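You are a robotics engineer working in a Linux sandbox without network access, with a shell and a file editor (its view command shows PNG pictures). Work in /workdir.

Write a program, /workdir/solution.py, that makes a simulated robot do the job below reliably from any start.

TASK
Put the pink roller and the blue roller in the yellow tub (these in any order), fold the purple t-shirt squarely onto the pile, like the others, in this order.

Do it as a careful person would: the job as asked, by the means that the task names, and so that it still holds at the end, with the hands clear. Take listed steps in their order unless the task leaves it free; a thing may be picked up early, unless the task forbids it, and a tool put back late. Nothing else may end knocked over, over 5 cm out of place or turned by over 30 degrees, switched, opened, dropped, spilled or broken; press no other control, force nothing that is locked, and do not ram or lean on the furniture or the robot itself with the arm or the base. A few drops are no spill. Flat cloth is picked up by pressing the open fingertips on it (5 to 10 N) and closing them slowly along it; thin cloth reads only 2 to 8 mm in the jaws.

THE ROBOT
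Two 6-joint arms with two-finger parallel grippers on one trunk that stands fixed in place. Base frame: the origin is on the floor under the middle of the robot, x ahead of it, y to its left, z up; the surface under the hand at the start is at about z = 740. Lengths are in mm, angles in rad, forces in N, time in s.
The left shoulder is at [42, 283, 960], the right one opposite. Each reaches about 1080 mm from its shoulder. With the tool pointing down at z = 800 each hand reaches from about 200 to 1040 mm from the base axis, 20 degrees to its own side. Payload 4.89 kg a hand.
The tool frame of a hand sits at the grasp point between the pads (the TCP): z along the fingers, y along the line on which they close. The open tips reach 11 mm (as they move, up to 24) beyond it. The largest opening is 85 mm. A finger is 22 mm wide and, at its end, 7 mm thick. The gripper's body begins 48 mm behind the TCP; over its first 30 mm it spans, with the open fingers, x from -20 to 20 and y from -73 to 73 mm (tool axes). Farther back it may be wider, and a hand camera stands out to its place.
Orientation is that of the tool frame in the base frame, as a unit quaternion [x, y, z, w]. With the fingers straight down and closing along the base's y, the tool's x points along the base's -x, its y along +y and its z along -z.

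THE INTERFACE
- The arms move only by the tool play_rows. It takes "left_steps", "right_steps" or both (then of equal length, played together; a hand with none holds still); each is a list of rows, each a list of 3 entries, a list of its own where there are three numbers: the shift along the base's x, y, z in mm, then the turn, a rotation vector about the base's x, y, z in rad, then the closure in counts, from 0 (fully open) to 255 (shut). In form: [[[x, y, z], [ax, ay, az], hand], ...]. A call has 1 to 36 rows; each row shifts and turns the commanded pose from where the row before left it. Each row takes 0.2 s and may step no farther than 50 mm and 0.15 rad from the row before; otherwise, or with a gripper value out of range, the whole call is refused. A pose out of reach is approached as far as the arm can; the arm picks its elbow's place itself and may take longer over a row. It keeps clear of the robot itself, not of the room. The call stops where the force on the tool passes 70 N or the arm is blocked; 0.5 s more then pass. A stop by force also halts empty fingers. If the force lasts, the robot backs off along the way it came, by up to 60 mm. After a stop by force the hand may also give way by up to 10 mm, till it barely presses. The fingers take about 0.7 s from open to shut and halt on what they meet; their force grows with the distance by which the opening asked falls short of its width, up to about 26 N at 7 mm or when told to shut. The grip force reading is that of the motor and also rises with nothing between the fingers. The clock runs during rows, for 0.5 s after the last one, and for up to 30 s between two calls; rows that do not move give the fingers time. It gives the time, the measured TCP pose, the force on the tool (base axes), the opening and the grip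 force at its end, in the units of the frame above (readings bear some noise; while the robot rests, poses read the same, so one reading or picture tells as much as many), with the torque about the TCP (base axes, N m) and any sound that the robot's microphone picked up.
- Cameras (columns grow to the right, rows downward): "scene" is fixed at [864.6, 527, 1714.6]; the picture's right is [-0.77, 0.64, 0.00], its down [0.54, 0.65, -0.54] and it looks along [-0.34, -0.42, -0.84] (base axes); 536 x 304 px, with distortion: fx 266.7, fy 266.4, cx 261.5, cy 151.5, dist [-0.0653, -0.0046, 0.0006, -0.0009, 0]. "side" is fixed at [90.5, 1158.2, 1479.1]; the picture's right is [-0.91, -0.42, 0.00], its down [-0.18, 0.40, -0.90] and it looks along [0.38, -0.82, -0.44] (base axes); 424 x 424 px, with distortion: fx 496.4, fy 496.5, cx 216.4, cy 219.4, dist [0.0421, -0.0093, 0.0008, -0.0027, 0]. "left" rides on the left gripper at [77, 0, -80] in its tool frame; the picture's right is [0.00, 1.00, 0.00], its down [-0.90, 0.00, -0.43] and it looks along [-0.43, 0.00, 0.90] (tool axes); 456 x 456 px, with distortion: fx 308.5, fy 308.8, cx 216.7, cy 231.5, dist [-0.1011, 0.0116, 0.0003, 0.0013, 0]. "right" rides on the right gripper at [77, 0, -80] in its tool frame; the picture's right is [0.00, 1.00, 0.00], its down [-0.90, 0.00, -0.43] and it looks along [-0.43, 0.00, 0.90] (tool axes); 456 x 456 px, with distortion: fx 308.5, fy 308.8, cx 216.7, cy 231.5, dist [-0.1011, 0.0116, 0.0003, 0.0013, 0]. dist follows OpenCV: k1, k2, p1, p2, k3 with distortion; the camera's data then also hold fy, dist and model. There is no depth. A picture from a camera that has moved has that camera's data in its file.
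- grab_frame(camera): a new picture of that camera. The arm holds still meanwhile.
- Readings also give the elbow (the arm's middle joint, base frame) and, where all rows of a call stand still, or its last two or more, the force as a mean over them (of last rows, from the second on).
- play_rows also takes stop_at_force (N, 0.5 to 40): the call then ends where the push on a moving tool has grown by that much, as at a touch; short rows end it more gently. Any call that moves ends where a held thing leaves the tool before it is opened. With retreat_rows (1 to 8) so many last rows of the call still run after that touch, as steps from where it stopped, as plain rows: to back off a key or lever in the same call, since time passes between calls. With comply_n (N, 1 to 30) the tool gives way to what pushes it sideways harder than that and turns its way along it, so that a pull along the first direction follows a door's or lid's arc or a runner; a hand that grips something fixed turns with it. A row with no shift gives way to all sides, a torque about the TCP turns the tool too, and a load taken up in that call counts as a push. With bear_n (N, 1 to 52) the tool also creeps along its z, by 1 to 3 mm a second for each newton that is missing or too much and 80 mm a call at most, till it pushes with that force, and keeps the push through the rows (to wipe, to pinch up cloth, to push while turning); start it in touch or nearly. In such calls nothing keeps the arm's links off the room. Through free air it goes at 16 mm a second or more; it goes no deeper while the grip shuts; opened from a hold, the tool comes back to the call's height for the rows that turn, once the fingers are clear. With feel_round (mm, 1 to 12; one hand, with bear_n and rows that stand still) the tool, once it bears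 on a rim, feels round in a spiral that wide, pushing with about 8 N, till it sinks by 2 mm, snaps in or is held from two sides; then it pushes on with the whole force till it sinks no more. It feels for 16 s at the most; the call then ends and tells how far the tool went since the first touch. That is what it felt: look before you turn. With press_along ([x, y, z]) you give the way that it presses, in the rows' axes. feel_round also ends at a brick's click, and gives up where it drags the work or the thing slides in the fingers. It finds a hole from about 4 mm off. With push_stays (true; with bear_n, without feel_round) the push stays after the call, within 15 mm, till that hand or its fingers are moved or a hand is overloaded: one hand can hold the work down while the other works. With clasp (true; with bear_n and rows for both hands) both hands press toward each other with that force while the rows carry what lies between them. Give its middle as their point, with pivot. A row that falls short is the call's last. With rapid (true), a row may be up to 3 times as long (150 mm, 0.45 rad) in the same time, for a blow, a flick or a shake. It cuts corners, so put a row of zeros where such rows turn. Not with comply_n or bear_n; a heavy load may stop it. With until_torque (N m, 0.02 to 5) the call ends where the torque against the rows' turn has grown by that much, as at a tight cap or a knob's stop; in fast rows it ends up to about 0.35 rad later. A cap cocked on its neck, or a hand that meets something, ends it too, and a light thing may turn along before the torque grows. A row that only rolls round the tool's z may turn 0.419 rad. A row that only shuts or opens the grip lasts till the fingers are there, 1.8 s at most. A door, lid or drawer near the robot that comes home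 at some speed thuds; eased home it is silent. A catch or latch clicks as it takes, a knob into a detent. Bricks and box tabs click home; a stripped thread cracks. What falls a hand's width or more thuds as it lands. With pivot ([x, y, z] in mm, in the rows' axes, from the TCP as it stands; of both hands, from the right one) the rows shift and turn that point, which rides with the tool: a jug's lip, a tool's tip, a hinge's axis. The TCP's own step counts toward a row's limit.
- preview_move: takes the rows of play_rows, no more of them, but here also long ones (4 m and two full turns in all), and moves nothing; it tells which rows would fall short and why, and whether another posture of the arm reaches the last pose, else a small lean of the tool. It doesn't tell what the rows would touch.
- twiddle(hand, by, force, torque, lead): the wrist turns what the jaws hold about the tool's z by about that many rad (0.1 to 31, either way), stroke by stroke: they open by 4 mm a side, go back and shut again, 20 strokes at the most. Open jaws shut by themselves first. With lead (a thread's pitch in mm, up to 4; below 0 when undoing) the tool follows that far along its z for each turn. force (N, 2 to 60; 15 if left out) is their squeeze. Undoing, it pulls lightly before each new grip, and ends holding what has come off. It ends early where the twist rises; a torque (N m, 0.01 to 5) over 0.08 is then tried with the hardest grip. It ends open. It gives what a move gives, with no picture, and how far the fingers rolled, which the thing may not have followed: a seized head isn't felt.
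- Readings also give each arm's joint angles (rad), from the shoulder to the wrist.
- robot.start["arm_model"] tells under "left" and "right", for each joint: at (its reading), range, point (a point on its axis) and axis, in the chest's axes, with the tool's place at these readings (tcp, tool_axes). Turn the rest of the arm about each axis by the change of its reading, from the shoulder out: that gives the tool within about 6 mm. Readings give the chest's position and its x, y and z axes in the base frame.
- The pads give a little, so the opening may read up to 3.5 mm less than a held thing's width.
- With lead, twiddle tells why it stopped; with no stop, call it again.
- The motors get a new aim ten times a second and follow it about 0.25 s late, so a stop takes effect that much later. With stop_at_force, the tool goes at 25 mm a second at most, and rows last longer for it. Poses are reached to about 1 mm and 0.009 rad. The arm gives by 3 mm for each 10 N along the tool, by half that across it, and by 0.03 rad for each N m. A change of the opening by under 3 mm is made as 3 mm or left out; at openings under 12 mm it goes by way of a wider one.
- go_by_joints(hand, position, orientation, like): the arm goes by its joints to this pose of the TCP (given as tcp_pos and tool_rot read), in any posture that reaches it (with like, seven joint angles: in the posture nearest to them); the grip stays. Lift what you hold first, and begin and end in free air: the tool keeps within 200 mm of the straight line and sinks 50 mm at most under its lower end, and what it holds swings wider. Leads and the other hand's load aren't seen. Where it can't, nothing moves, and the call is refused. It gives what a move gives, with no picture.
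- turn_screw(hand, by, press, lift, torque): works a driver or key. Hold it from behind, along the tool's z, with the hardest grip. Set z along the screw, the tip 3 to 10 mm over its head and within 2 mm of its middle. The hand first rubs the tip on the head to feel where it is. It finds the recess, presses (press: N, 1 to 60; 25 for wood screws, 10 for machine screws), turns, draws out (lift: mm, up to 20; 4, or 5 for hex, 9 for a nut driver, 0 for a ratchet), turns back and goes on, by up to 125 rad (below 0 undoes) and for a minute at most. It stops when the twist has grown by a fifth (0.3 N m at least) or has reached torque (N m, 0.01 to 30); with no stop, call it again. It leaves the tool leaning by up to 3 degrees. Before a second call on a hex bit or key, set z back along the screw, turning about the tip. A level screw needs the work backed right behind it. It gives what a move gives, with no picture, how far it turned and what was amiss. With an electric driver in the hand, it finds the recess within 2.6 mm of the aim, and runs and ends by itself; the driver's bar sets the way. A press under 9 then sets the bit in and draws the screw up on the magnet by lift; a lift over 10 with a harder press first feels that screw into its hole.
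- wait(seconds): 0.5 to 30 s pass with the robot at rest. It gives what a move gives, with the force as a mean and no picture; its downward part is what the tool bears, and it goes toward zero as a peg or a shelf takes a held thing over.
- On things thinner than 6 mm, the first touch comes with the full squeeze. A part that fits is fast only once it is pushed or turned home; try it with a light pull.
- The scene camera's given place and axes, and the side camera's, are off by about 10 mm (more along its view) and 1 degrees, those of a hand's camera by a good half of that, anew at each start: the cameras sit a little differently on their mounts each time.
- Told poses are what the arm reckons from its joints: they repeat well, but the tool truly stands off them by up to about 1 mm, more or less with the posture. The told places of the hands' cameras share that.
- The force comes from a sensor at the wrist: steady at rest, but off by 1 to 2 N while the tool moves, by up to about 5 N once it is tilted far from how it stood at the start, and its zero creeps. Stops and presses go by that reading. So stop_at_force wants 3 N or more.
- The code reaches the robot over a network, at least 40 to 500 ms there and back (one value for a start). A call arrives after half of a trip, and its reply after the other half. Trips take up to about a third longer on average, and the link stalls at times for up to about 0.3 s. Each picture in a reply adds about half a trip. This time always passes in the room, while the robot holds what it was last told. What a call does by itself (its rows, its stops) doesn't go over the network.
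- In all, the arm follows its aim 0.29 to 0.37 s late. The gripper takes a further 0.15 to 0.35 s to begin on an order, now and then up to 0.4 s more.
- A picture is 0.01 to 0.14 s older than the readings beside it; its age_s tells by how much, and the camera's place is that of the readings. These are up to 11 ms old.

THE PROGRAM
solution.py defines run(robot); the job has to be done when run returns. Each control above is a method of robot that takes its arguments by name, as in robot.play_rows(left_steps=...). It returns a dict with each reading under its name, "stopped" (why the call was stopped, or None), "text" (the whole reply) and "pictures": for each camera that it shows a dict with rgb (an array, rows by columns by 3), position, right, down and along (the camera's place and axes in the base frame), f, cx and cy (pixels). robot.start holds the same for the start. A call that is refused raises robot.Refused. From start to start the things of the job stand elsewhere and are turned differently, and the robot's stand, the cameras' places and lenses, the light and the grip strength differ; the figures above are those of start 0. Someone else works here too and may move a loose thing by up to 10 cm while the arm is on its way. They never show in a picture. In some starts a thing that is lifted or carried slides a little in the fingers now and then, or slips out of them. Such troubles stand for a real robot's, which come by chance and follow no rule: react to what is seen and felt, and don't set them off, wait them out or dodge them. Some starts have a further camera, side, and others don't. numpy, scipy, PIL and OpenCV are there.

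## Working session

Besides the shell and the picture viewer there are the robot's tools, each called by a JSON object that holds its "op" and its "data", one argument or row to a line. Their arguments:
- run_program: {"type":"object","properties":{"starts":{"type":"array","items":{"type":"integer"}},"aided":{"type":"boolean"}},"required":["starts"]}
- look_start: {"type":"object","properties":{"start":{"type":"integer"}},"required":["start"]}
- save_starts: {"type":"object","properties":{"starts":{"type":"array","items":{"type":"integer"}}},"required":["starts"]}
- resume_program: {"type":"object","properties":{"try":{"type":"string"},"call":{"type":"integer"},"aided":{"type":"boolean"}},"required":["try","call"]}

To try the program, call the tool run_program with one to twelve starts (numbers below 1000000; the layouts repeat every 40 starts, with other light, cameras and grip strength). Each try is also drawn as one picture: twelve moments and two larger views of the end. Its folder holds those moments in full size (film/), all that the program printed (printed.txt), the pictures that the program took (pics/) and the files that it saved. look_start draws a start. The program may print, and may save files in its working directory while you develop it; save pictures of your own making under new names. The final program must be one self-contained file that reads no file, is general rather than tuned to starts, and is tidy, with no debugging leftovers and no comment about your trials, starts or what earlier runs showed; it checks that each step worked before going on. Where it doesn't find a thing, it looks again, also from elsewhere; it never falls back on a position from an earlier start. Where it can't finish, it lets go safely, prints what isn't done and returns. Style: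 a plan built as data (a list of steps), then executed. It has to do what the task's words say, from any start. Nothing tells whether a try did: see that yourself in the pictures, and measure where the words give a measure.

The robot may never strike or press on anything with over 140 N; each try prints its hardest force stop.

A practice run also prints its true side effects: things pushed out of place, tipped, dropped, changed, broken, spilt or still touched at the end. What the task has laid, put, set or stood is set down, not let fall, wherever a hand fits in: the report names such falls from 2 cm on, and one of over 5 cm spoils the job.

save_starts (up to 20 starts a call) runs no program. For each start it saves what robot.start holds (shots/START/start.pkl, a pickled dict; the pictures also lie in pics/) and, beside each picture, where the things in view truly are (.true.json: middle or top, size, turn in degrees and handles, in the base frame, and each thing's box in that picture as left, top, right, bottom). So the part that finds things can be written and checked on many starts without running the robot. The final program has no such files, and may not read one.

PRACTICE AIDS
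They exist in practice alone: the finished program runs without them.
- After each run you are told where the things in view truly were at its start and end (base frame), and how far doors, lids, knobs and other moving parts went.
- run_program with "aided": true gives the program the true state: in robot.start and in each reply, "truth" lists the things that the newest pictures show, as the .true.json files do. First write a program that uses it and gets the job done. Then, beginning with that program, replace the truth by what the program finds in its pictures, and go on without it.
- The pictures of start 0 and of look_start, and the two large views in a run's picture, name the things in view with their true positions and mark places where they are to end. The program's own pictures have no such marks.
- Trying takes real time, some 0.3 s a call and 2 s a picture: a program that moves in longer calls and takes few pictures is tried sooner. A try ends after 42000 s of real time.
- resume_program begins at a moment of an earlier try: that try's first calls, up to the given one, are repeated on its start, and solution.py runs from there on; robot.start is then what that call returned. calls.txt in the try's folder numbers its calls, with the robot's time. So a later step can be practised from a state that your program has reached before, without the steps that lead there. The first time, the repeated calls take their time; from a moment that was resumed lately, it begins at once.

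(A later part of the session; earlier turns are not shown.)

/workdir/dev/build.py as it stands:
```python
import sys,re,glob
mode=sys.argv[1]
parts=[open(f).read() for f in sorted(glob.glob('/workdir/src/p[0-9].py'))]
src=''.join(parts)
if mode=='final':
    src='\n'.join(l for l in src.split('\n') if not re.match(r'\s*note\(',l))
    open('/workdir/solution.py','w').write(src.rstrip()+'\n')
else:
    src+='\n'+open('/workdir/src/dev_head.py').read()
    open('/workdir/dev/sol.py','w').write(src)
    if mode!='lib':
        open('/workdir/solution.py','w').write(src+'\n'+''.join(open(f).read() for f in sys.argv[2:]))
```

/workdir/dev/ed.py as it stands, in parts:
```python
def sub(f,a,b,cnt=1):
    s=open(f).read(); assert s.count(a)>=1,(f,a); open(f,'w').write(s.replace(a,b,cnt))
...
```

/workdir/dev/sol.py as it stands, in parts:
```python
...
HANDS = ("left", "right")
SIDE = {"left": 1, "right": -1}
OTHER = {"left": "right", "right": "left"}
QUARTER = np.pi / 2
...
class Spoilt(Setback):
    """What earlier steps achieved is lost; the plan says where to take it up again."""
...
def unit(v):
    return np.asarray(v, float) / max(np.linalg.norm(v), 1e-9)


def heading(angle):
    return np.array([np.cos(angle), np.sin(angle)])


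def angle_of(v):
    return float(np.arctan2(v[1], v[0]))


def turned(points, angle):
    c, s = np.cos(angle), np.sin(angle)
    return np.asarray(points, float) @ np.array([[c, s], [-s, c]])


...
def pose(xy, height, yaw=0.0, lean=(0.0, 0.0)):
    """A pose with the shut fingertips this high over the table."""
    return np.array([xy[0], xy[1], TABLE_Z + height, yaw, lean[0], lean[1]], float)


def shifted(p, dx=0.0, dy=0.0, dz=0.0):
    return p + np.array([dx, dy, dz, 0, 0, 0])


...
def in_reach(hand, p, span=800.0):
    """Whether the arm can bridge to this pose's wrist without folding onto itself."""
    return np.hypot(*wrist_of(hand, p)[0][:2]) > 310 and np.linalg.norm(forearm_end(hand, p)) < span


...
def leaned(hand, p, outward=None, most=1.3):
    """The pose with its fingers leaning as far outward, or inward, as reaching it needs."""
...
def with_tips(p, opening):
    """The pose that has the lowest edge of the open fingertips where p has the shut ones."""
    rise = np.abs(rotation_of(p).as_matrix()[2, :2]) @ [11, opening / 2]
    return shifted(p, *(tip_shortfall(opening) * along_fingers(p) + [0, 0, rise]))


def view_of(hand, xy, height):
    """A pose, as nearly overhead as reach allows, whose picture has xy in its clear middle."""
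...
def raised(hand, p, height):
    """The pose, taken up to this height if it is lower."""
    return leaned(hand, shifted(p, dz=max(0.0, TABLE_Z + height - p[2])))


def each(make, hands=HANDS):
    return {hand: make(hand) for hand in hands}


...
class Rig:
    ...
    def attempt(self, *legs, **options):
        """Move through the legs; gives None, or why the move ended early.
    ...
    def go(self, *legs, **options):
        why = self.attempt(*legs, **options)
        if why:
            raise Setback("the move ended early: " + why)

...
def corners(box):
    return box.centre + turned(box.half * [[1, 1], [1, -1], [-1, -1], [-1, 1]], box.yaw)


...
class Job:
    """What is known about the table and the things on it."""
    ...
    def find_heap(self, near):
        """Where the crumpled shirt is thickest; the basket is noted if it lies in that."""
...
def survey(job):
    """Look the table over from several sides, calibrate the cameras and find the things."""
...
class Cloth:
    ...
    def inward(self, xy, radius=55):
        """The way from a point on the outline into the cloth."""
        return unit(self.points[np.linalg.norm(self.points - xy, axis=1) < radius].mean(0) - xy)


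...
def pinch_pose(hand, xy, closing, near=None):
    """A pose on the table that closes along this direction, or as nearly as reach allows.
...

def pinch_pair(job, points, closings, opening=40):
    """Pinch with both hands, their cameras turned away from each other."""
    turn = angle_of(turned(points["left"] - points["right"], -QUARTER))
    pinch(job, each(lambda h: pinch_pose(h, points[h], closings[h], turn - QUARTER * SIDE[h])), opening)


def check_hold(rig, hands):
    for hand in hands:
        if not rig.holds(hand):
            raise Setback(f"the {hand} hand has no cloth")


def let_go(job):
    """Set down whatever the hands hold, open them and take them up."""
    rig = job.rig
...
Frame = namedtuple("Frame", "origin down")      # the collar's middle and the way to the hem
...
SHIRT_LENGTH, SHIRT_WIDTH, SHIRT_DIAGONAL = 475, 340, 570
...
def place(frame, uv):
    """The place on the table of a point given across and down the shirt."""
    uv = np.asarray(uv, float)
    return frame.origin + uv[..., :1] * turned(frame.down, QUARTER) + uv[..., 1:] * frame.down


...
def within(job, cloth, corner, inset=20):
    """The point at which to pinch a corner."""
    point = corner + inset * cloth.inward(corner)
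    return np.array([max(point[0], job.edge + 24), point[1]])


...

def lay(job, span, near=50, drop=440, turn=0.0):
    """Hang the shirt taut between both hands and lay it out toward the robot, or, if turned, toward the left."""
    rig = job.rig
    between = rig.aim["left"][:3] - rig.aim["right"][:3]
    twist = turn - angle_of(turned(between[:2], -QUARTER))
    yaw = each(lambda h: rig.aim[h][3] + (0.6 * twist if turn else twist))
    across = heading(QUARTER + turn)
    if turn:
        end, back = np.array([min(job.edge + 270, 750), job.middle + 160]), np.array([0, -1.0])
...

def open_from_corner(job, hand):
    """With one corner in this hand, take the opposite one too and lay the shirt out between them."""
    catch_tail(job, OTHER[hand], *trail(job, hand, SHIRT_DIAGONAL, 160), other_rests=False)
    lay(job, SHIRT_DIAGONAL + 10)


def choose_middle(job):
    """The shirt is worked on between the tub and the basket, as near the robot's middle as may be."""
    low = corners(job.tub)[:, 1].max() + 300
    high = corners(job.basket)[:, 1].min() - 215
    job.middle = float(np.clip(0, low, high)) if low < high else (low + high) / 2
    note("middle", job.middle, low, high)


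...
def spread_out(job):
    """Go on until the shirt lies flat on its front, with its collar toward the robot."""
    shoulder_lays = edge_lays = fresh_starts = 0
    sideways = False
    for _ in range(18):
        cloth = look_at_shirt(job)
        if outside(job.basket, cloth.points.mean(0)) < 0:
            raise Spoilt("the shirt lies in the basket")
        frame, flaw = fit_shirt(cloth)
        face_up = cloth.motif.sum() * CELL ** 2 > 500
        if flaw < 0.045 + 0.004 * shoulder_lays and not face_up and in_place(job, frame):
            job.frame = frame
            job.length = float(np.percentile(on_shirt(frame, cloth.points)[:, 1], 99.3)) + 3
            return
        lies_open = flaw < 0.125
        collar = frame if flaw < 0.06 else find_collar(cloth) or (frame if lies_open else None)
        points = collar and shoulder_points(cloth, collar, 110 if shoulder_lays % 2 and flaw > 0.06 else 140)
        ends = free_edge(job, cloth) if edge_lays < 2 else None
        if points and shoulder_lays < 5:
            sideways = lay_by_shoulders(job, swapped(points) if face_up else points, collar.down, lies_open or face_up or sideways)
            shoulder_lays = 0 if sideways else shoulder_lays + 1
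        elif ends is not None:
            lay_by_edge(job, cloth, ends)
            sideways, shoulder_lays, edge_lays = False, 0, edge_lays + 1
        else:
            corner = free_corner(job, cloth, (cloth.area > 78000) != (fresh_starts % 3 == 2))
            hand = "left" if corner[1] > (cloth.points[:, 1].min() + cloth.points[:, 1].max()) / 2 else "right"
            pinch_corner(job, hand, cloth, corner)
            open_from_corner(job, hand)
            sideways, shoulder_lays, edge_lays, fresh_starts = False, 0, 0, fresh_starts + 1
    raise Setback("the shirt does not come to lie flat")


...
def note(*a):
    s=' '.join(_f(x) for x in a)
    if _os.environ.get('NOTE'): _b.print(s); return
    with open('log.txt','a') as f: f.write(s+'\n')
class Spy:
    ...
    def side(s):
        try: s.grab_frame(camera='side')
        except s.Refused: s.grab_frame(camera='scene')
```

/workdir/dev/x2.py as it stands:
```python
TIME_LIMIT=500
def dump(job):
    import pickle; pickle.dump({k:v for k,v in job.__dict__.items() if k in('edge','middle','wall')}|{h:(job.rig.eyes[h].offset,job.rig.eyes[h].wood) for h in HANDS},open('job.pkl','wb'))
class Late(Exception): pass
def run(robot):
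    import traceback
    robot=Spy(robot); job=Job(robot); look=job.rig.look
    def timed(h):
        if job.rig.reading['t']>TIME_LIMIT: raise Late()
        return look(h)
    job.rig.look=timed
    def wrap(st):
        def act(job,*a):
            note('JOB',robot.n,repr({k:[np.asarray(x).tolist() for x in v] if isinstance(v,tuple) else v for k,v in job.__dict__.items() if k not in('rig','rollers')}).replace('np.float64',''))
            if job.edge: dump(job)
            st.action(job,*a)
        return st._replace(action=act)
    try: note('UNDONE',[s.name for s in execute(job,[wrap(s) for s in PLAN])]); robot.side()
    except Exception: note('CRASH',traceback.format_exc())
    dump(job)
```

```bash
cd /workdir && for s in 4 34 26 27 7 37 21; do echo "== $s"; grep -h "STEP\|SETBACK\|CRASH\|stopped\|reach\|middle" runs/022_start$s/log.txt | cut -c1-220 | head -30; done
```

```text
== 4
middle -31 -116 -31
STEP shoulders (206 0 0.05 True)
STEP shoulders (466 205 -1.32 True)
STEP shoulders (206 0 -0.05 True)
STEP shoulders (466 205 -1.82 False)
STEP shoulders (706 0 3.19 False)
STEP edge ((40 290) (280 60))
STEP edge ((400 160) (400 -160))
STEP edge ((40 -210) (280 -100))
== 34
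middle -104 -205 -104
STEP shoulders (306 0 0.05 True)
#27 t=44.9 rows=25 real=35 l:[403 -265 1228] F[0.2 -0.4 0.3] o=39.7 r:[725 -287 1226] F[0.7 0.3 0.1] o=40.3   left hand out of reach, approached as far as the arm can: row 4 (row 4: the arm would meet the other arm; shor
SETBACK shoulders the move ended early: out of reach
STEP shoulders (566 205 -1.32 True)
#32 t=59.9 rows=28 real=49 l:[443 22 818] F[1.3 -0.1 -0.1] o=40.6 r:[716 93 822] F[-0.1 0.6 5] o=40.3  stopped in row 28 (right hand): the force on the tool passed its limit
SETBACK shoulders the move ended early: stopped in row 28 (right hand): the force on the tool passed its limit at 70 N (the readings are from after the stop); the commanded pose is now the measured one
STEP shoulders (306 0 -0.05 True)
STEP shoulders (566 205 -1.82 False)
STEP shoulders (806 0 3.19 False)
#52 t=127.2 rows=25 real=100 l:[406 -266 1229] F[0.1 -0.4 0.3] o=40.0 r:[725 -286 1225] F[0.3 -0.3 0.2] o=40.0   left hand out of reach, approached as far as the arm can: row 4 (row 4: the arm would meet the other arm; s
SETBACK shoulders the move ended early: out of reach
STEP edge ((40 290) (280 60))
STEP edge ((400 160) (400 -160))
STEP edge ((40 -210) (280 -100))
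== 26
middle 0 -43 22
STEP shoulders (557 0 0.05 True)
STEP shoulders (750 205 -1.32 True)
#30 t=54.8 rows=28 real=41 l:[710 132 968] F[-0.2 -0.5 0] o=40.3 r:[871 69 968] F[1.6 -1.5 0.5] o=40.0   right hand out of reach, approached as far as the arm can: row 16 (row 16: the arm would meet the other arm; short 
SETBACK shoulders the move ended early: out of reach
STEP shoulders (557 0 -0.05 True)
STEP shoulders (750 205 -1.82 False)
STEP shoulders (975 0 3.19 False)
STEP edge ((40 290) (280 60))
STEP edge ((400 160) (400 -160))
STEP edge ((40 -210) (280 -100))
== 27
middle -117 -187 -117
STEP shoulders (557 0 0.05 True)
STEP shoulders (750 205 -1.32 True)
#30 t=62.9 rows=28 real=46 l:[673 10 939] F[-0.5 0.3 0.1] o=40.3 r:[886 -7 937] F[0.7 -0.2 -0.2] o=40.3   right hand out of reach, approached as far as the arm can: row 19 (row 19: the arm would meet the other arm; short
SETBACK shoulders the move ended early: out of reach
STEP shoulders (557 0 -0.05 True)
STEP shoulders (750 205 -1.82 False)
#41 t=97.6 rows=26 real=69 l:[860 12 933] F[-0.3 0.7 1] o=40.0 r:[670 -7 941] F[0.8 -0.2 -0.3] o=40.3   right hand out of reach, approached as far as the arm can: row 18 (row 18: the arm would meet the other arm; short b
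SETBACK shoulders the move ended early: out of reach
STEP shoulders (975 0 3.19 False)
STEP edge ((40 290) (280 60))
STEP edge ((400 160) (400 -160))
STEP edge ((40 -210) (280 -100))
== 7
middle 0 -3.91 71
STEP shoulders (507 0 0.05 True)
STEP shoulders (750 205 -1.32 True)
#30 t=60.9 rows=28 real=45 l:[703 130 966] F[0.4 -0.5 0.2] o=40.0 r:[864 66 968] F[0.3 1 1.4] o=40.0   right hand out of reach, approached as far as the arm can: row 16 (row 16: the arm would meet the other arm; short by
SETBACK shoulders the move ended early: out of reach
STEP shoulders (507 0 -0.05 True)
STEP shoulders (750 205 -1.82 False)
STEP shoulders (975 0 3.19 False)
STEP edge ((40 290) (280 60))
STEP edge ((400 160) (400 -160))
STEP edge ((40 -210) (280 -100))
== 37
middle 36 36 146
STEP shoulders (458 0 0.05 True)
STEP shoulders (718 205 -1.32 True)
SETBACK shoulders none
STEP shoulders (458 0 -0.05 True)
STEP shoulders (718 205 -1.82 False)
STEP shoulders (958 0 3.19 False)
STEP edge ((40 290) (280 60))
STEP edge ((400 160) (400 -160))
STEP edge ((40 -210) (280 -100))
== 21
middle 40 40 64
STEP shoulders (254 0 0.05 True)
STEP shoulders (514 205 -1.32 True)
STEP shoulders (254 0 -0.05 True)
STEP shoulders (514 205 -1.82 False)
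STEP shoulders (754 0 3.19 False)
STEP edge ((40 290) (280 60))
STEP edge ((400 160) (400 -160))
STEP edge ((40 -210) (280 -100))
```

```bash
cd /workdir && cat dev/ed.py && cat > /tmp/e1.py <<'EOF'
exec(open('dev/ed.py').read())
between(p3,'def pinch_pair(job','def check_hold(rig','''def pinch_pair(job, points, closings, opening=40):
    """Pinch with both hands, their cameras turned away from each other."""
    rig = job.rig
    between = unit(points["left"] - points["right"])
    turn = angle_of(turned(between, -QUARTER))
    spots = each(lambda h: pinch_pose(h, points[h], closings[h], turn - QUARTER * SIDE[h]))
    if between[1] < 0.7 and all(spot is not None for spot in spots.values()):
        # One hand is to stand behind the other, so each comes in from its own side.
        sides = each(lambda h: spots[h][1] + 150 * SIDE[h])
        rig.go(*[each(lambda h: raised(h, shifted(at[h], dy=sides[h] - at[h][1]), 130)) for at in (rig.aim, spots)])
    pinch(job, spots, opening)


''')
between(p3,'def lay(job, span','def open_from_corner(','''def near_end(job, span, ahead):
    """Where, this far from the table's edge, hands that hold the shirt taut come down clear of the tub."""
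    return np.array([job.edge + ahead, max(job.middle, corners(job.tub)[:, 1].max() + 50 + span / 2)])


def lay(job, span, end, drop=440, turn=0.0, room=500):
    """Hang the shirt taut between both hands and lay it out, ending with the hands' middle at end.

    Its hem then points away from the robot, turned by turn. Gives the points at which the hands let go.
    """
    rig = job.rig
    between = rig.aim["left"][:3] - rig.aim["right"][:3]
    twist = turn - angle_of(turned(between[:2], -QUARTER))
    yaw = each(lambda h: rig.aim[h][3] + (0.6 * twist if turn else twist))
    back, across = heading(turn), heading(turn + QUARTER)

    def both(distance, width, height, lean=0.0):
        for short in range(0, 300, 10):
            middle = end + (min(distance, room) - short) * back
            poses = each(lambda h: leaned(h, pose(middle + SIDE[h] * across * width / 2, height, yaw[h], (lean * back[0], 0))))
            if all(in_reach(h, poses[h]) for h in HANDS):
                break
        return poses

    width = min(np.linalg.norm(between), span) - 15
    rig.go(each(lambda h: leaned(h, shifted(rig.aim[h], dz=60))), both(200 if turn else 280, width, drop + 40, 0.2))
    check_hold(rig, HANDS)
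    taut = rig.attempt(each(lambda h: shifted(rig.aim[h], *(SIDE[h] * across * (span + 15 - width) / 2))), stop_at_force=3)
    check_hold(rig, HANDS)
    width = (rig.aim["left"] - rig.aim["right"])[:2] @ across - (5 if taut else 0)
    note("width", width, bool(taut))
    rig.go(*[{**both((drop + 10) * f, width, 11 + (drop - 3) * f, 0.3 * f), "step": 40} for f in (1, 0.66, 0.33, 0)])
    check_hold(rig, HANDS)
    points = each(lambda h: rig.aim[h][:2])
    rig.go({"jaws": each(lambda h: 40)}, each(lambda h: leaned(h, shifted(rig.aim[h], *(-20 * back), 60))))
    return points


def swapped(points):
    return each(lambda h: points[OTHER[h]])


def change_hands(job, span):
    """Lay the two held points down one behind the other, and take each with the other hand."""
    end = np.array([max(job.edge + 35 + span / 2, 500), min(job.middle + 90, 80)])
    points = swapped(lay(job, span, end, turn=-QUARTER, room=290))
    pinch_pair(job, each(lambda h: points[h] - [0, 4]), each(lambda h: heading(-QUARTER)))


def lay_by_shoulders(job, points, down, known):
    """Lay the shirt out by these points. If the arms would have to cross, they take them the other way
    round and then change over, provided it is known which side is up. Tells whether they changed over."""
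    between = points["left"] - points["right"]
    span = np.linalg.norm(between) + 25
    crossed = unit(between)[1] < (-0.2 if known else 0)
    note("by shoulders", points, crossed, known)
    pinch_pair(job, swapped(points) if crossed else points, each(lambda h: down))
    if crossed and known:
        change_hands(job, span)
    lay(job, span, near_end(job, span, np.interp(job.edge, [400, 550], [75, 40])))
    return crossed and known


def lay_by_edge(job, cloth, ends):
    ends = dict(zip(HANDS, sorted(ends, key=lambda end: -end[1])))
    pinch_pair(job, each(lambda h: within(job, cloth, ends[h], 16)), each(lambda h: cloth.inward(ends[h])))
    lay(job, 410, near_end(job, 410, min(45, 490 - job.edge)), 470)


''')
sub(p3,'    lay(job, SHIRT_DIAGONAL + 10)\n','    lay(job, SHIRT_DIAGONAL + 10, near_end(job, SHIRT_DIAGONAL + 10, 50))\n')
sub(p3,'    sideways = False\n','')
sub(p3,'''            sideways = lay_by_shoulders(job, swapped(points) if face_up else points, collar.down, lies_open or face_up or sideways)
            shoulder_lays = 0 if sideways else shoulder_lays + 1
''','''            changed = lay_by_shoulders(job, swapped(points) if face_up else points, collar.down, lies_open or face_up)
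            shoulder_lays = 1 if changed else shoulder_lays + 1
''')
sub(p3,'sideways, shoulder_lays, edge_lays = False, 0, edge_lays + 1','shoulder_lays, edge_lays = 0, edge_lays + 1')
sub(p3,'sideways, shoulder_lays, edge_lays, fresh_starts = False, 0, 0, fresh_starts + 1','shoulder_lays, edge_lays, fresh_starts = 0, 0, fresh_starts + 1')
EOF
python3 /tmp/e1.py
cat > dev/x5.py <<'EOF'
def run(robot):
    import traceback
    global pinch,check_hold
    robot=Spy(robot); job=Job(robot); rig=job.rig
    def step(f,*a):
        note('STEP',f.__name__,a)
        try: views(); f(job,*a)
        except Setback as e: note('SETBACK',f.__name__,e); rig.attempt({"jaws":each(lambda h:45)}); let_go(job)
        except Exception: note('CRASH',traceback.format_exc())
    def views(): rig.go(each(lambda h: raised(h, rig.aim[h], 110)),{**each(lambda h: view_of(h,(job.edge+390,job.middle+140*SIDE[h]),460)),'jaws':each(lambda h:85)})
    survey(job); job.find_heap(job.basket.centre); choose_middle(job)
    check_hold=lambda rig,hands:None
    def fake(job,spots,opening=40,other_rests=True):
        if any(s is None for s in spots.values()): raise Spoilt('none')
        note('spots',spots)
        rig.go({**each(lambda h: raised(h, spots[h], 110), spots), "jaws": each(lambda h: opening, spots)},each(lambda h: with_tips(shifted(spots[h], dz=8), opening), spots))
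    pinch=fake
    def shoulders(job,x,y,a,up,w=140):
        f=Frame(np.array([x,job.middle+y],float),heading(a)); pts=each(lambda h:place(f,(w*SIDE[h],47)))
        lay_by_shoulders(job,swapped(pts) if up else pts,f.down,True)
    e=job.edge; xc=min(e+250,750)
    step(shoulders,e+10,0,.05,True)
    step(shoulders,min(e+510,975),0,np.pi+.05,False,95)
    step(shoulders,xc,100,-QUARTER+.25,True)
    step(shoulders,xc,-150,QUARTER-.15,True)
EOF
python3 dev/build.py dev dev/x5.py && grep -n "sideways" src/*.py; python3 dev/mock.py runs/022_start4 2>&1 | tail -5
```

```text
def sub(f,a,b,cnt=1):
    s=open(f).read(); assert s.count(a)>=1,(f,a); open(f,'w').write(s.replace(a,b,cnt))
def between(f,a,b,new):
    s=open(f).read(); i=s.index(a); j=s.index(b,i) if b else len(s); open(f,'w').write(s[:i]+new+s[j:])
p1,p2,p3,p4=[f'/workdir/src/p{i}.py' for i in (1,2,3,4)]
#63 t=111.79999999999995 rows=15 real=7 l:[544 106 1243] F[0 0 0] o=40.0 r:[544 -159 1243] F[0 0 0] o=40.0  
#64 t=111.99999999999994 rows=1 real=7 l:[544 134 1243] F[0 0 0] o=40.0 r:[544 -186 1243] F[0 0 0] o=40.0 {stop_at_force:3} 
width 320 False
#65 t=116.59999999999994 rows=23 real=7 l:[269 134 775] F[0 0 0] o=40.0 r:[269 -186 775] F[0 0 0] o=40.0  
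#66 t=117.19999999999993 rows=3 real=7 l:[249 134 835] F[0 0 0] o=40.0 r:[250 -185 835] F[0 0 0] o=40.0  
```

```bash
cd /workdir && grep -n "def change_hands" -A6 solution.py && tail -8 solution.py && ls runs | tail -3
```

```text
1003:def change_hands(job, span):
1004-    """Lay the two held points down one behind the other, and take each with the other hand."""
1005-    end = np.array([max(job.edge + 35 + span / 2, 500), min(job.middle + 90, 80)])
1006-    points = swapped(lay(job, span, end, turn=-QUARTER, room=290))
1007-    pinch_pair(job, each(lambda h: points[h] - [0, 4]), each(lambda h: heading(-QUARTER)))
1008-
1009-
    def shoulders(job,x,y,a,up,w=140):
        f=Frame(np.array([x,job.middle+y],float),heading(a)); pts=each(lambda h:place(f,(w*SIDE[h],47)))
        lay_by_shoulders(job,swapped(pts) if up else pts,f.down,True)
    e=job.edge; xc=min(e+250,750)
    step(shoulders,e+10,0,.05,True)
    step(shoulders,min(e+510,975),0,np.pi+.05,False,95)
    step(shoulders,xc,100,-QUARTER+.25,True)
    step(shoulders,xc,-150,QUARTER-.15,True)
022_start37
022_start4
022_start7
```

{"op": "run_program", "data": {
  "starts": [36,26,27,34,37,21],
  "aided": true
}}

```text
start 36: the program ran to its end; ended at 185 s after 66 calls; force stops 0; side effects: none; picture: runs/023_start36/film.png
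truly, at the start (base frame, mm): pink roller middle [427.0, -172.0, 756.0], turned 173.0 degrees; roller tub top [349.0, -368.0, 744.0], turned -110.0 degrees; blue roller middle [355.0, -212.0, 756.0], turned 39.0 degrees; purple pyjama t-shirt middle [603.0, 422.0, 770.0], its own corners (two of the hem, then the upper outer ends) [[706.0, 380.0, 746.0], [558.0, 324.0, 746.0], [593.0, 361.0, 759.0], [671.0, 468.0, 745.0]], the middle of its top edge [524.0, 424.0, 745.0], 22% lying open; white laundry basket middle [607.0, 403.0, 770.0], turned 12.0 degrees; folded pink t-shirt middle [578.0, -481.0, 771.0], turned -89.0 degrees; folded green t-shirt middle [586.0, -476.0, 750.0], turned -91.0 degrees
truly, at the end (base frame, mm): pink roller middle [427.0, -172.0, 756.0], turned 173.0 degrees; roller tub top [349.0, -368.0, 744.0], turned -110.0 degrees; blue roller middle [355.0, -212.0, 756.0], turned 39.0 degrees; purple pyjama t-shirt middle [603.0, 422.0, 770.0], its own corners (two of the hem, then the upper outer ends) [[706.0, 380.0, 746.0], [558.0, 324.0, 746.0], [593.0, 361.0, 759.0], [671.0, 468.0, 745.0]], the middle of its top edge [524.0, 424.0, 745.0], 22% lying open; yellow tub middle [349.0, -368.0, 765.0], turned -110.0 degrees; white laundry basket middle [607.0, 403.0, 770.0], turned 12.0 degrees

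start 26: the program ran to its end; ended at 162 s after 65 calls; force stops 0; side effects: none; picture: runs/023_start26/film.png
truly, at the start (base frame, mm): pink roller middle [721.0, -170.0, 756.0], turned -176.0 degrees; roller tub top [705.0, -420.0, 744.0], turned -88.0 degrees; blue roller middle [688.0, -289.0, 756.0], turned -4.0 degrees; purple pyjama t-shirt middle [912.0, 382.0, 770.0], its own corners (two of the hem, then the upper outer ends) [[1003.0, 318.0, 746.0], [846.0, 298.0, 746.0], [888.0, 325.0, 759.0], [989.0, 411.0, 745.0]], the middle of its top edge [836.0, 403.0, 745.0], 22% lying open; yellow tub middle [705.0, -420.0, 765.0], turned -88.0 degrees
truly, at the end (base frame, mm): pink roller middle [721.0, -170.0, 756.0], turned -176.0 degrees; blue roller middle [688.0, -289.0, 756.0], turned -4.0 degrees; purple pyjama t-shirt middle [912.0, 382.0, 770.0], its own corners (two of the hem, then the upper outer ends) [[1003.0, 318.0, 746.0], [846.0, 298.0, 746.0], [888.0, 325.0, 759.0], [989.0, 411.0, 745.0]], the middle of its top edge [836.0, 403.0, 745.0], 22% lying open; yellow tub middle [705.0, -420.0, 765.0], turned -88.0 degrees; folded pink t-shirt middle [928.0, -530.0, 771.0], turned -89.0 degrees; folded green t-shirt middle [937.0, -526.0, 750.0], turned -91.0 degrees

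start 27: the program ran to its end; ended at 166 s after 63 calls; force stops 0; side effects: none; picture: runs/023_start27/film.png
truly, at the start (base frame, mm): pink roller middle [702.0, -270.0, 756.0], turned 174.0 degrees; roller tub top [682.0, -600.0, 744.0], turned -81.0 degrees; blue roller middle [748.0, -358.0, 756.0], turned 158.0 degrees; purple pyjama t-shirt middle [911.0, 274.0, 770.0], its own corners (two of the hem, then the upper outer ends) [[981.0, 187.0, 746.0], [824.0, 210.0, 746.0], [873.0, 225.0, 759.0], [993.0, 281.0, 745.0]], the middle of its top edge [844.0, 314.0, 745.0], 22% lying open; yellow tub middle [682.0, -600.0, 765.0], turned -81.0 degrees
truly, at the end (base frame, mm): pink roller middle [702.0, -270.0, 756.0], turned 174.0 degrees; roller tub top [682.0, -600.0, 744.0], turned -81.0 degrees; blue roller middle [748.0, -358.0, 756.0], turned 158.0 degrees; purple pyjama t-shirt middle [911.0, 274.0, 770.0], its own corners (two of the hem, then the upper outer ends) [[981.0, 187.0, 746.0], [824.0, 210.0, 746.0], [873.0, 225.0, 759.0], [993.0, 281.0, 745.0]], the middle of its top edge [844.0, 314.0, 745.0], 22% lying open

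start 34: the program ran to its end; ended at 185 s after 66 calls; force stops 0; side effects: none; picture: runs/023_start34/film.png
truly, at the start (base frame, mm): pink roller middle [535.0, -377.0, 756.0], turned 11.0 degrees; roller tub top [407.0, -627.0, 744.0], turned -102.0 degrees; blue roller middle [466.0, -380.0, 756.0], turned -145.0 degrees; purple pyjama t-shirt middle [718.0, 260.0, 770.0], its own corners (two of the hem, then the upper outer ends) [[813.0, 200.0, 746.0], [657.0, 171.0, 746.0], [698.0, 201.0, 759.0], [793.0, 293.0, 745.0]], the middle of its top edge [641.0, 276.0, 745.0], 22% lying open; yellow tub middle [407.0, -627.0, 765.0], turned -102.0 degrees; white laundry basket middle [718.0, 241.0, 770.0], turned 2.0 degrees; folded pink t-shirt middle [678.0, -681.0, 771.0], turned -89.0 degrees; folded green t-shirt middle [687.0, -676.0, 750.0], turned -91.0 degrees
truly, at the end (base frame, mm): pink roller middle [535.0, -377.0, 756.0], turned 11.0 degrees; blue roller middle [466.0, -380.0, 756.0], turned -145.0 degrees; purple pyjama t-shirt middle [718.0, 260.0, 770.0], its own corners (two of the hem, then the upper outer ends) [[813.0, 200.0, 746.0], [657.0, 171.0, 746.0], [698.0, 201.0, 759.0], [793.0, 293.0, 745.0]], the middle of its top edge [641.0, 276.0, 745.0], 22% lying open; yellow tub middle [407.0, -627.0, 765.0], turned -102.0 degrees; white laundry basket middle [718.0, 241.0, 770.0], turned 2.0 degrees; white globe bulb middle [538.0, 464.0, 777.0], turned 90.0 degrees

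start 37: the program ran to its end; ended at 185 s after 66 calls; force stops 0; side effects: none; picture: runs/023_start37/film.png
truly, at the start (base frame, mm): pink roller middle [700.0, -100.0, 756.0], turned 41.0 degrees; roller tub top [589.0, -359.0, 744.0], turned -76.0 degrees; blue roller middle [634.0, -109.0, 756.0], turned 148.0 degrees; purple pyjama t-shirt middle [781.0, 507.0, 770.0], its own corners (two of the hem, then the upper outer ends) [[873.0, 444.0, 746.0], [717.0, 421.0, 746.0], [759.0, 450.0, 759.0], [858.0, 537.0, 745.0]], the middle of its top edge [706.0, 527.0, 745.0], 22% lying open; white laundry basket middle [781.0, 488.0, 770.0], turned -1.0 degrees; yellow tub middle [589.0, -359.0, 765.0], turned -76.0 degrees; white globe bulb middle [688.0, 714.0, 777.0], turned 90.0 degrees; white globe bulb middle [768.0, 714.0, 777.0], turned 90.0 degrees; white globe bulb middle [848.0, 714.0, 777.0], turned 90.0 degrees; grey bulb tray middle [768.0, 747.0, 751.0], turned -90.0 degrees; folded pink t-shirt middle [828.0, -431.0, 771.0], turned -89.0 degrees; folded green t-shirt middle [836.0, -426.0, 750.0], turned -91.0 degrees
truly, at the end (base frame, mm): pink roller middle [700.0, -100.0, 756.0], turned 41.0 degrees; roller tub top [589.0, -359.0, 744.0], turned -76.0 degrees; blue roller middle [634.0, -109.0, 756.0], turned 148.0 degrees; purple pyjama t-shirt middle [781.0, 507.0, 770.0], its own corners (two of the hem, then the upper outer ends) [[873.0, 444.0, 746.0], [717.0, 421.0, 746.0], [759.0, 450.0, 759.0], [858.0, 537.0, 745.0]], the middle of its top edge [706.0, 527.0, 745.0], 22% lying open; yellow tub middle [589.0, -359.0, 765.0], turned -76.0 degrees; white laundry basket middle [781.0, 488.0, 770.0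], turned -1.0 degrees

start 21: the program ran to its end; ended at 175 s after 66 calls; force stops 0; side effects: none; picture: runs/023_start21/film.png
truly, at the start (base frame, mm): pink roller middle [484.0, -149.0, 756.0], turned -166.0 degrees; roller tub top [376.0, -348.0, 744.0], turned -81.0 degrees; blue roller middle [476.0, -69.0, 756.0], turned 101.0 degrees; purple pyjama t-shirt middle [611.0, 468.0, 770.0], its own corners (two of the hem, then the upper outer ends) [[721.0, 451.0, 746.0], [589.0, 363.0, 746.0], [615.0, 407.0, 759.0], [667.0, 528.0, 745.0]], the middle of its top edge [534.0, 454.0, 745.0], 22% lying open; white laundry basket middle [619.0, 451.0, 770.0], turned 24.0 degrees; folded pink t-shirt middle [628.0, -431.0, 771.0], turned -89.0 degrees; folded green t-shirt middle [636.0, -426.0, 750.0], turned -91.0 degrees
truly, at the end (base frame, mm): pink roller middle [484.0, -149.0, 756.0], turned -166.0 degrees; blue roller middle [476.0, -69.0, 756.0], turned 101.0 degrees; purple pyjama t-shirt middle [611.0, 468.0, 770.0], its own corners (two of the hem, then the upper outer ends) [[721.0, 451.0, 746.0], [589.0, 363.0, 746.0], [615.0, 407.0, 759.0], [667.0, 528.0, 745.0]], the middle of its top edge [534.0, 454.0, 745.0], 22% lying open; yellow tub middle [376.0, -348.0, 765.0], turned -81.0 degrees; white laundry basket middle [619.0, 451.0, 770.0], turned 24.0 degrees
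```

```bash
cd /workdir && for s in 36 26 27 34 37 21; do echo "== $s"; grep -h "STEP\|SETBACK\|CRASH\|stopped\|reach\|^middle" runs/023_start$s/log.txt | cut -c1-260 | head -30; done
```

```text
== 36
middle 33 33 37
STEP shoulders (205 0 0.05 True)
STEP shoulders (705 0 3.19 False 95)
STEP shoulders (445 100 -1.32 True)
STEP shoulders (445 -150 1.42 True)
== 26
middle 0 -30 17
STEP shoulders (556 0 0.05 True)
STEP shoulders (975 0 3.19 False 95)
STEP shoulders (750 100 -1.32 True)
STEP shoulders (750 -150 1.42 True)
#62 t=158.9 rows=7 real=107 l:[887 -109 875] F[0.2 0.3 -0.2] o=40.0 r:[620 -92 875] F[-0.1 -0.8 0.7] o=40.0   left hand out of reach, approached as far as the arm can: row 4 (row 4: the arm would meet the other arm; short by 13.0 mm and 0.0 rad) right hand out
SETBACK shoulders the move ended early: out of reach
== 27
middle -116 -189 -116
STEP shoulders (558 0 0.05 True)
STEP shoulders (975 0 3.19 False 95)
STEP shoulders (750 100 -1.32 True)
STEP shoulders (750 -150 1.42 True)
SETBACK shoulders none
== 34
middle -102 -203 -102
STEP shoulders (305 0 0.05 True)
STEP shoulders (805 0 3.19 False 95)
STEP shoulders (545 100 -1.32 True)
STEP shoulders (545 -150 1.42 True)
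== 37
middle 33 33 146
STEP shoulders (458 0 0.05 True)
STEP shoulders (958 0 3.19 False 95)
STEP shoulders (698 100 -1.32 True)
STEP shoulders (698 -150 1.42 True)
== 21
middle 39 39 67
STEP shoulders (256 0 0.05 True)
STEP shoulders (756 0 3.19 False 95)
STEP shoulders (496 100 -1.32 True)
STEP shoulders (496 -150 1.42 True)
```

```bash
cd /workdir && cat > /tmp/e1.py <<'EOF'
exec(open('dev/ed.py').read())
sub(p3,'    crossed = unit(between)[1] < (-0.2 if known else 0)\n','    crossed = between[1] < 0\n')
sub('dev/x2.py','TIME_LIMIT=500','TIME_LIMIT=620')
EOF
python3 /tmp/e1.py; python3 dev/build.py dev dev/x2.py && python3 -c "import ast;ast.parse(open('solution.py').read())" && cat dev/lg.sh
```

```text
#!/bin/bash
# summary of a log from the shirt on
awk '/^#[0-9]+ t=/{t=$2; n=$1} /STEP take the t/{on=1} on&&!/^#|TRUTH|^JOB/{print n,t,$0} on&&/^#.*(stopped|reach)/&&!/changed by/{print}' $1/log.txt | cut -c1-${2:-170}
```

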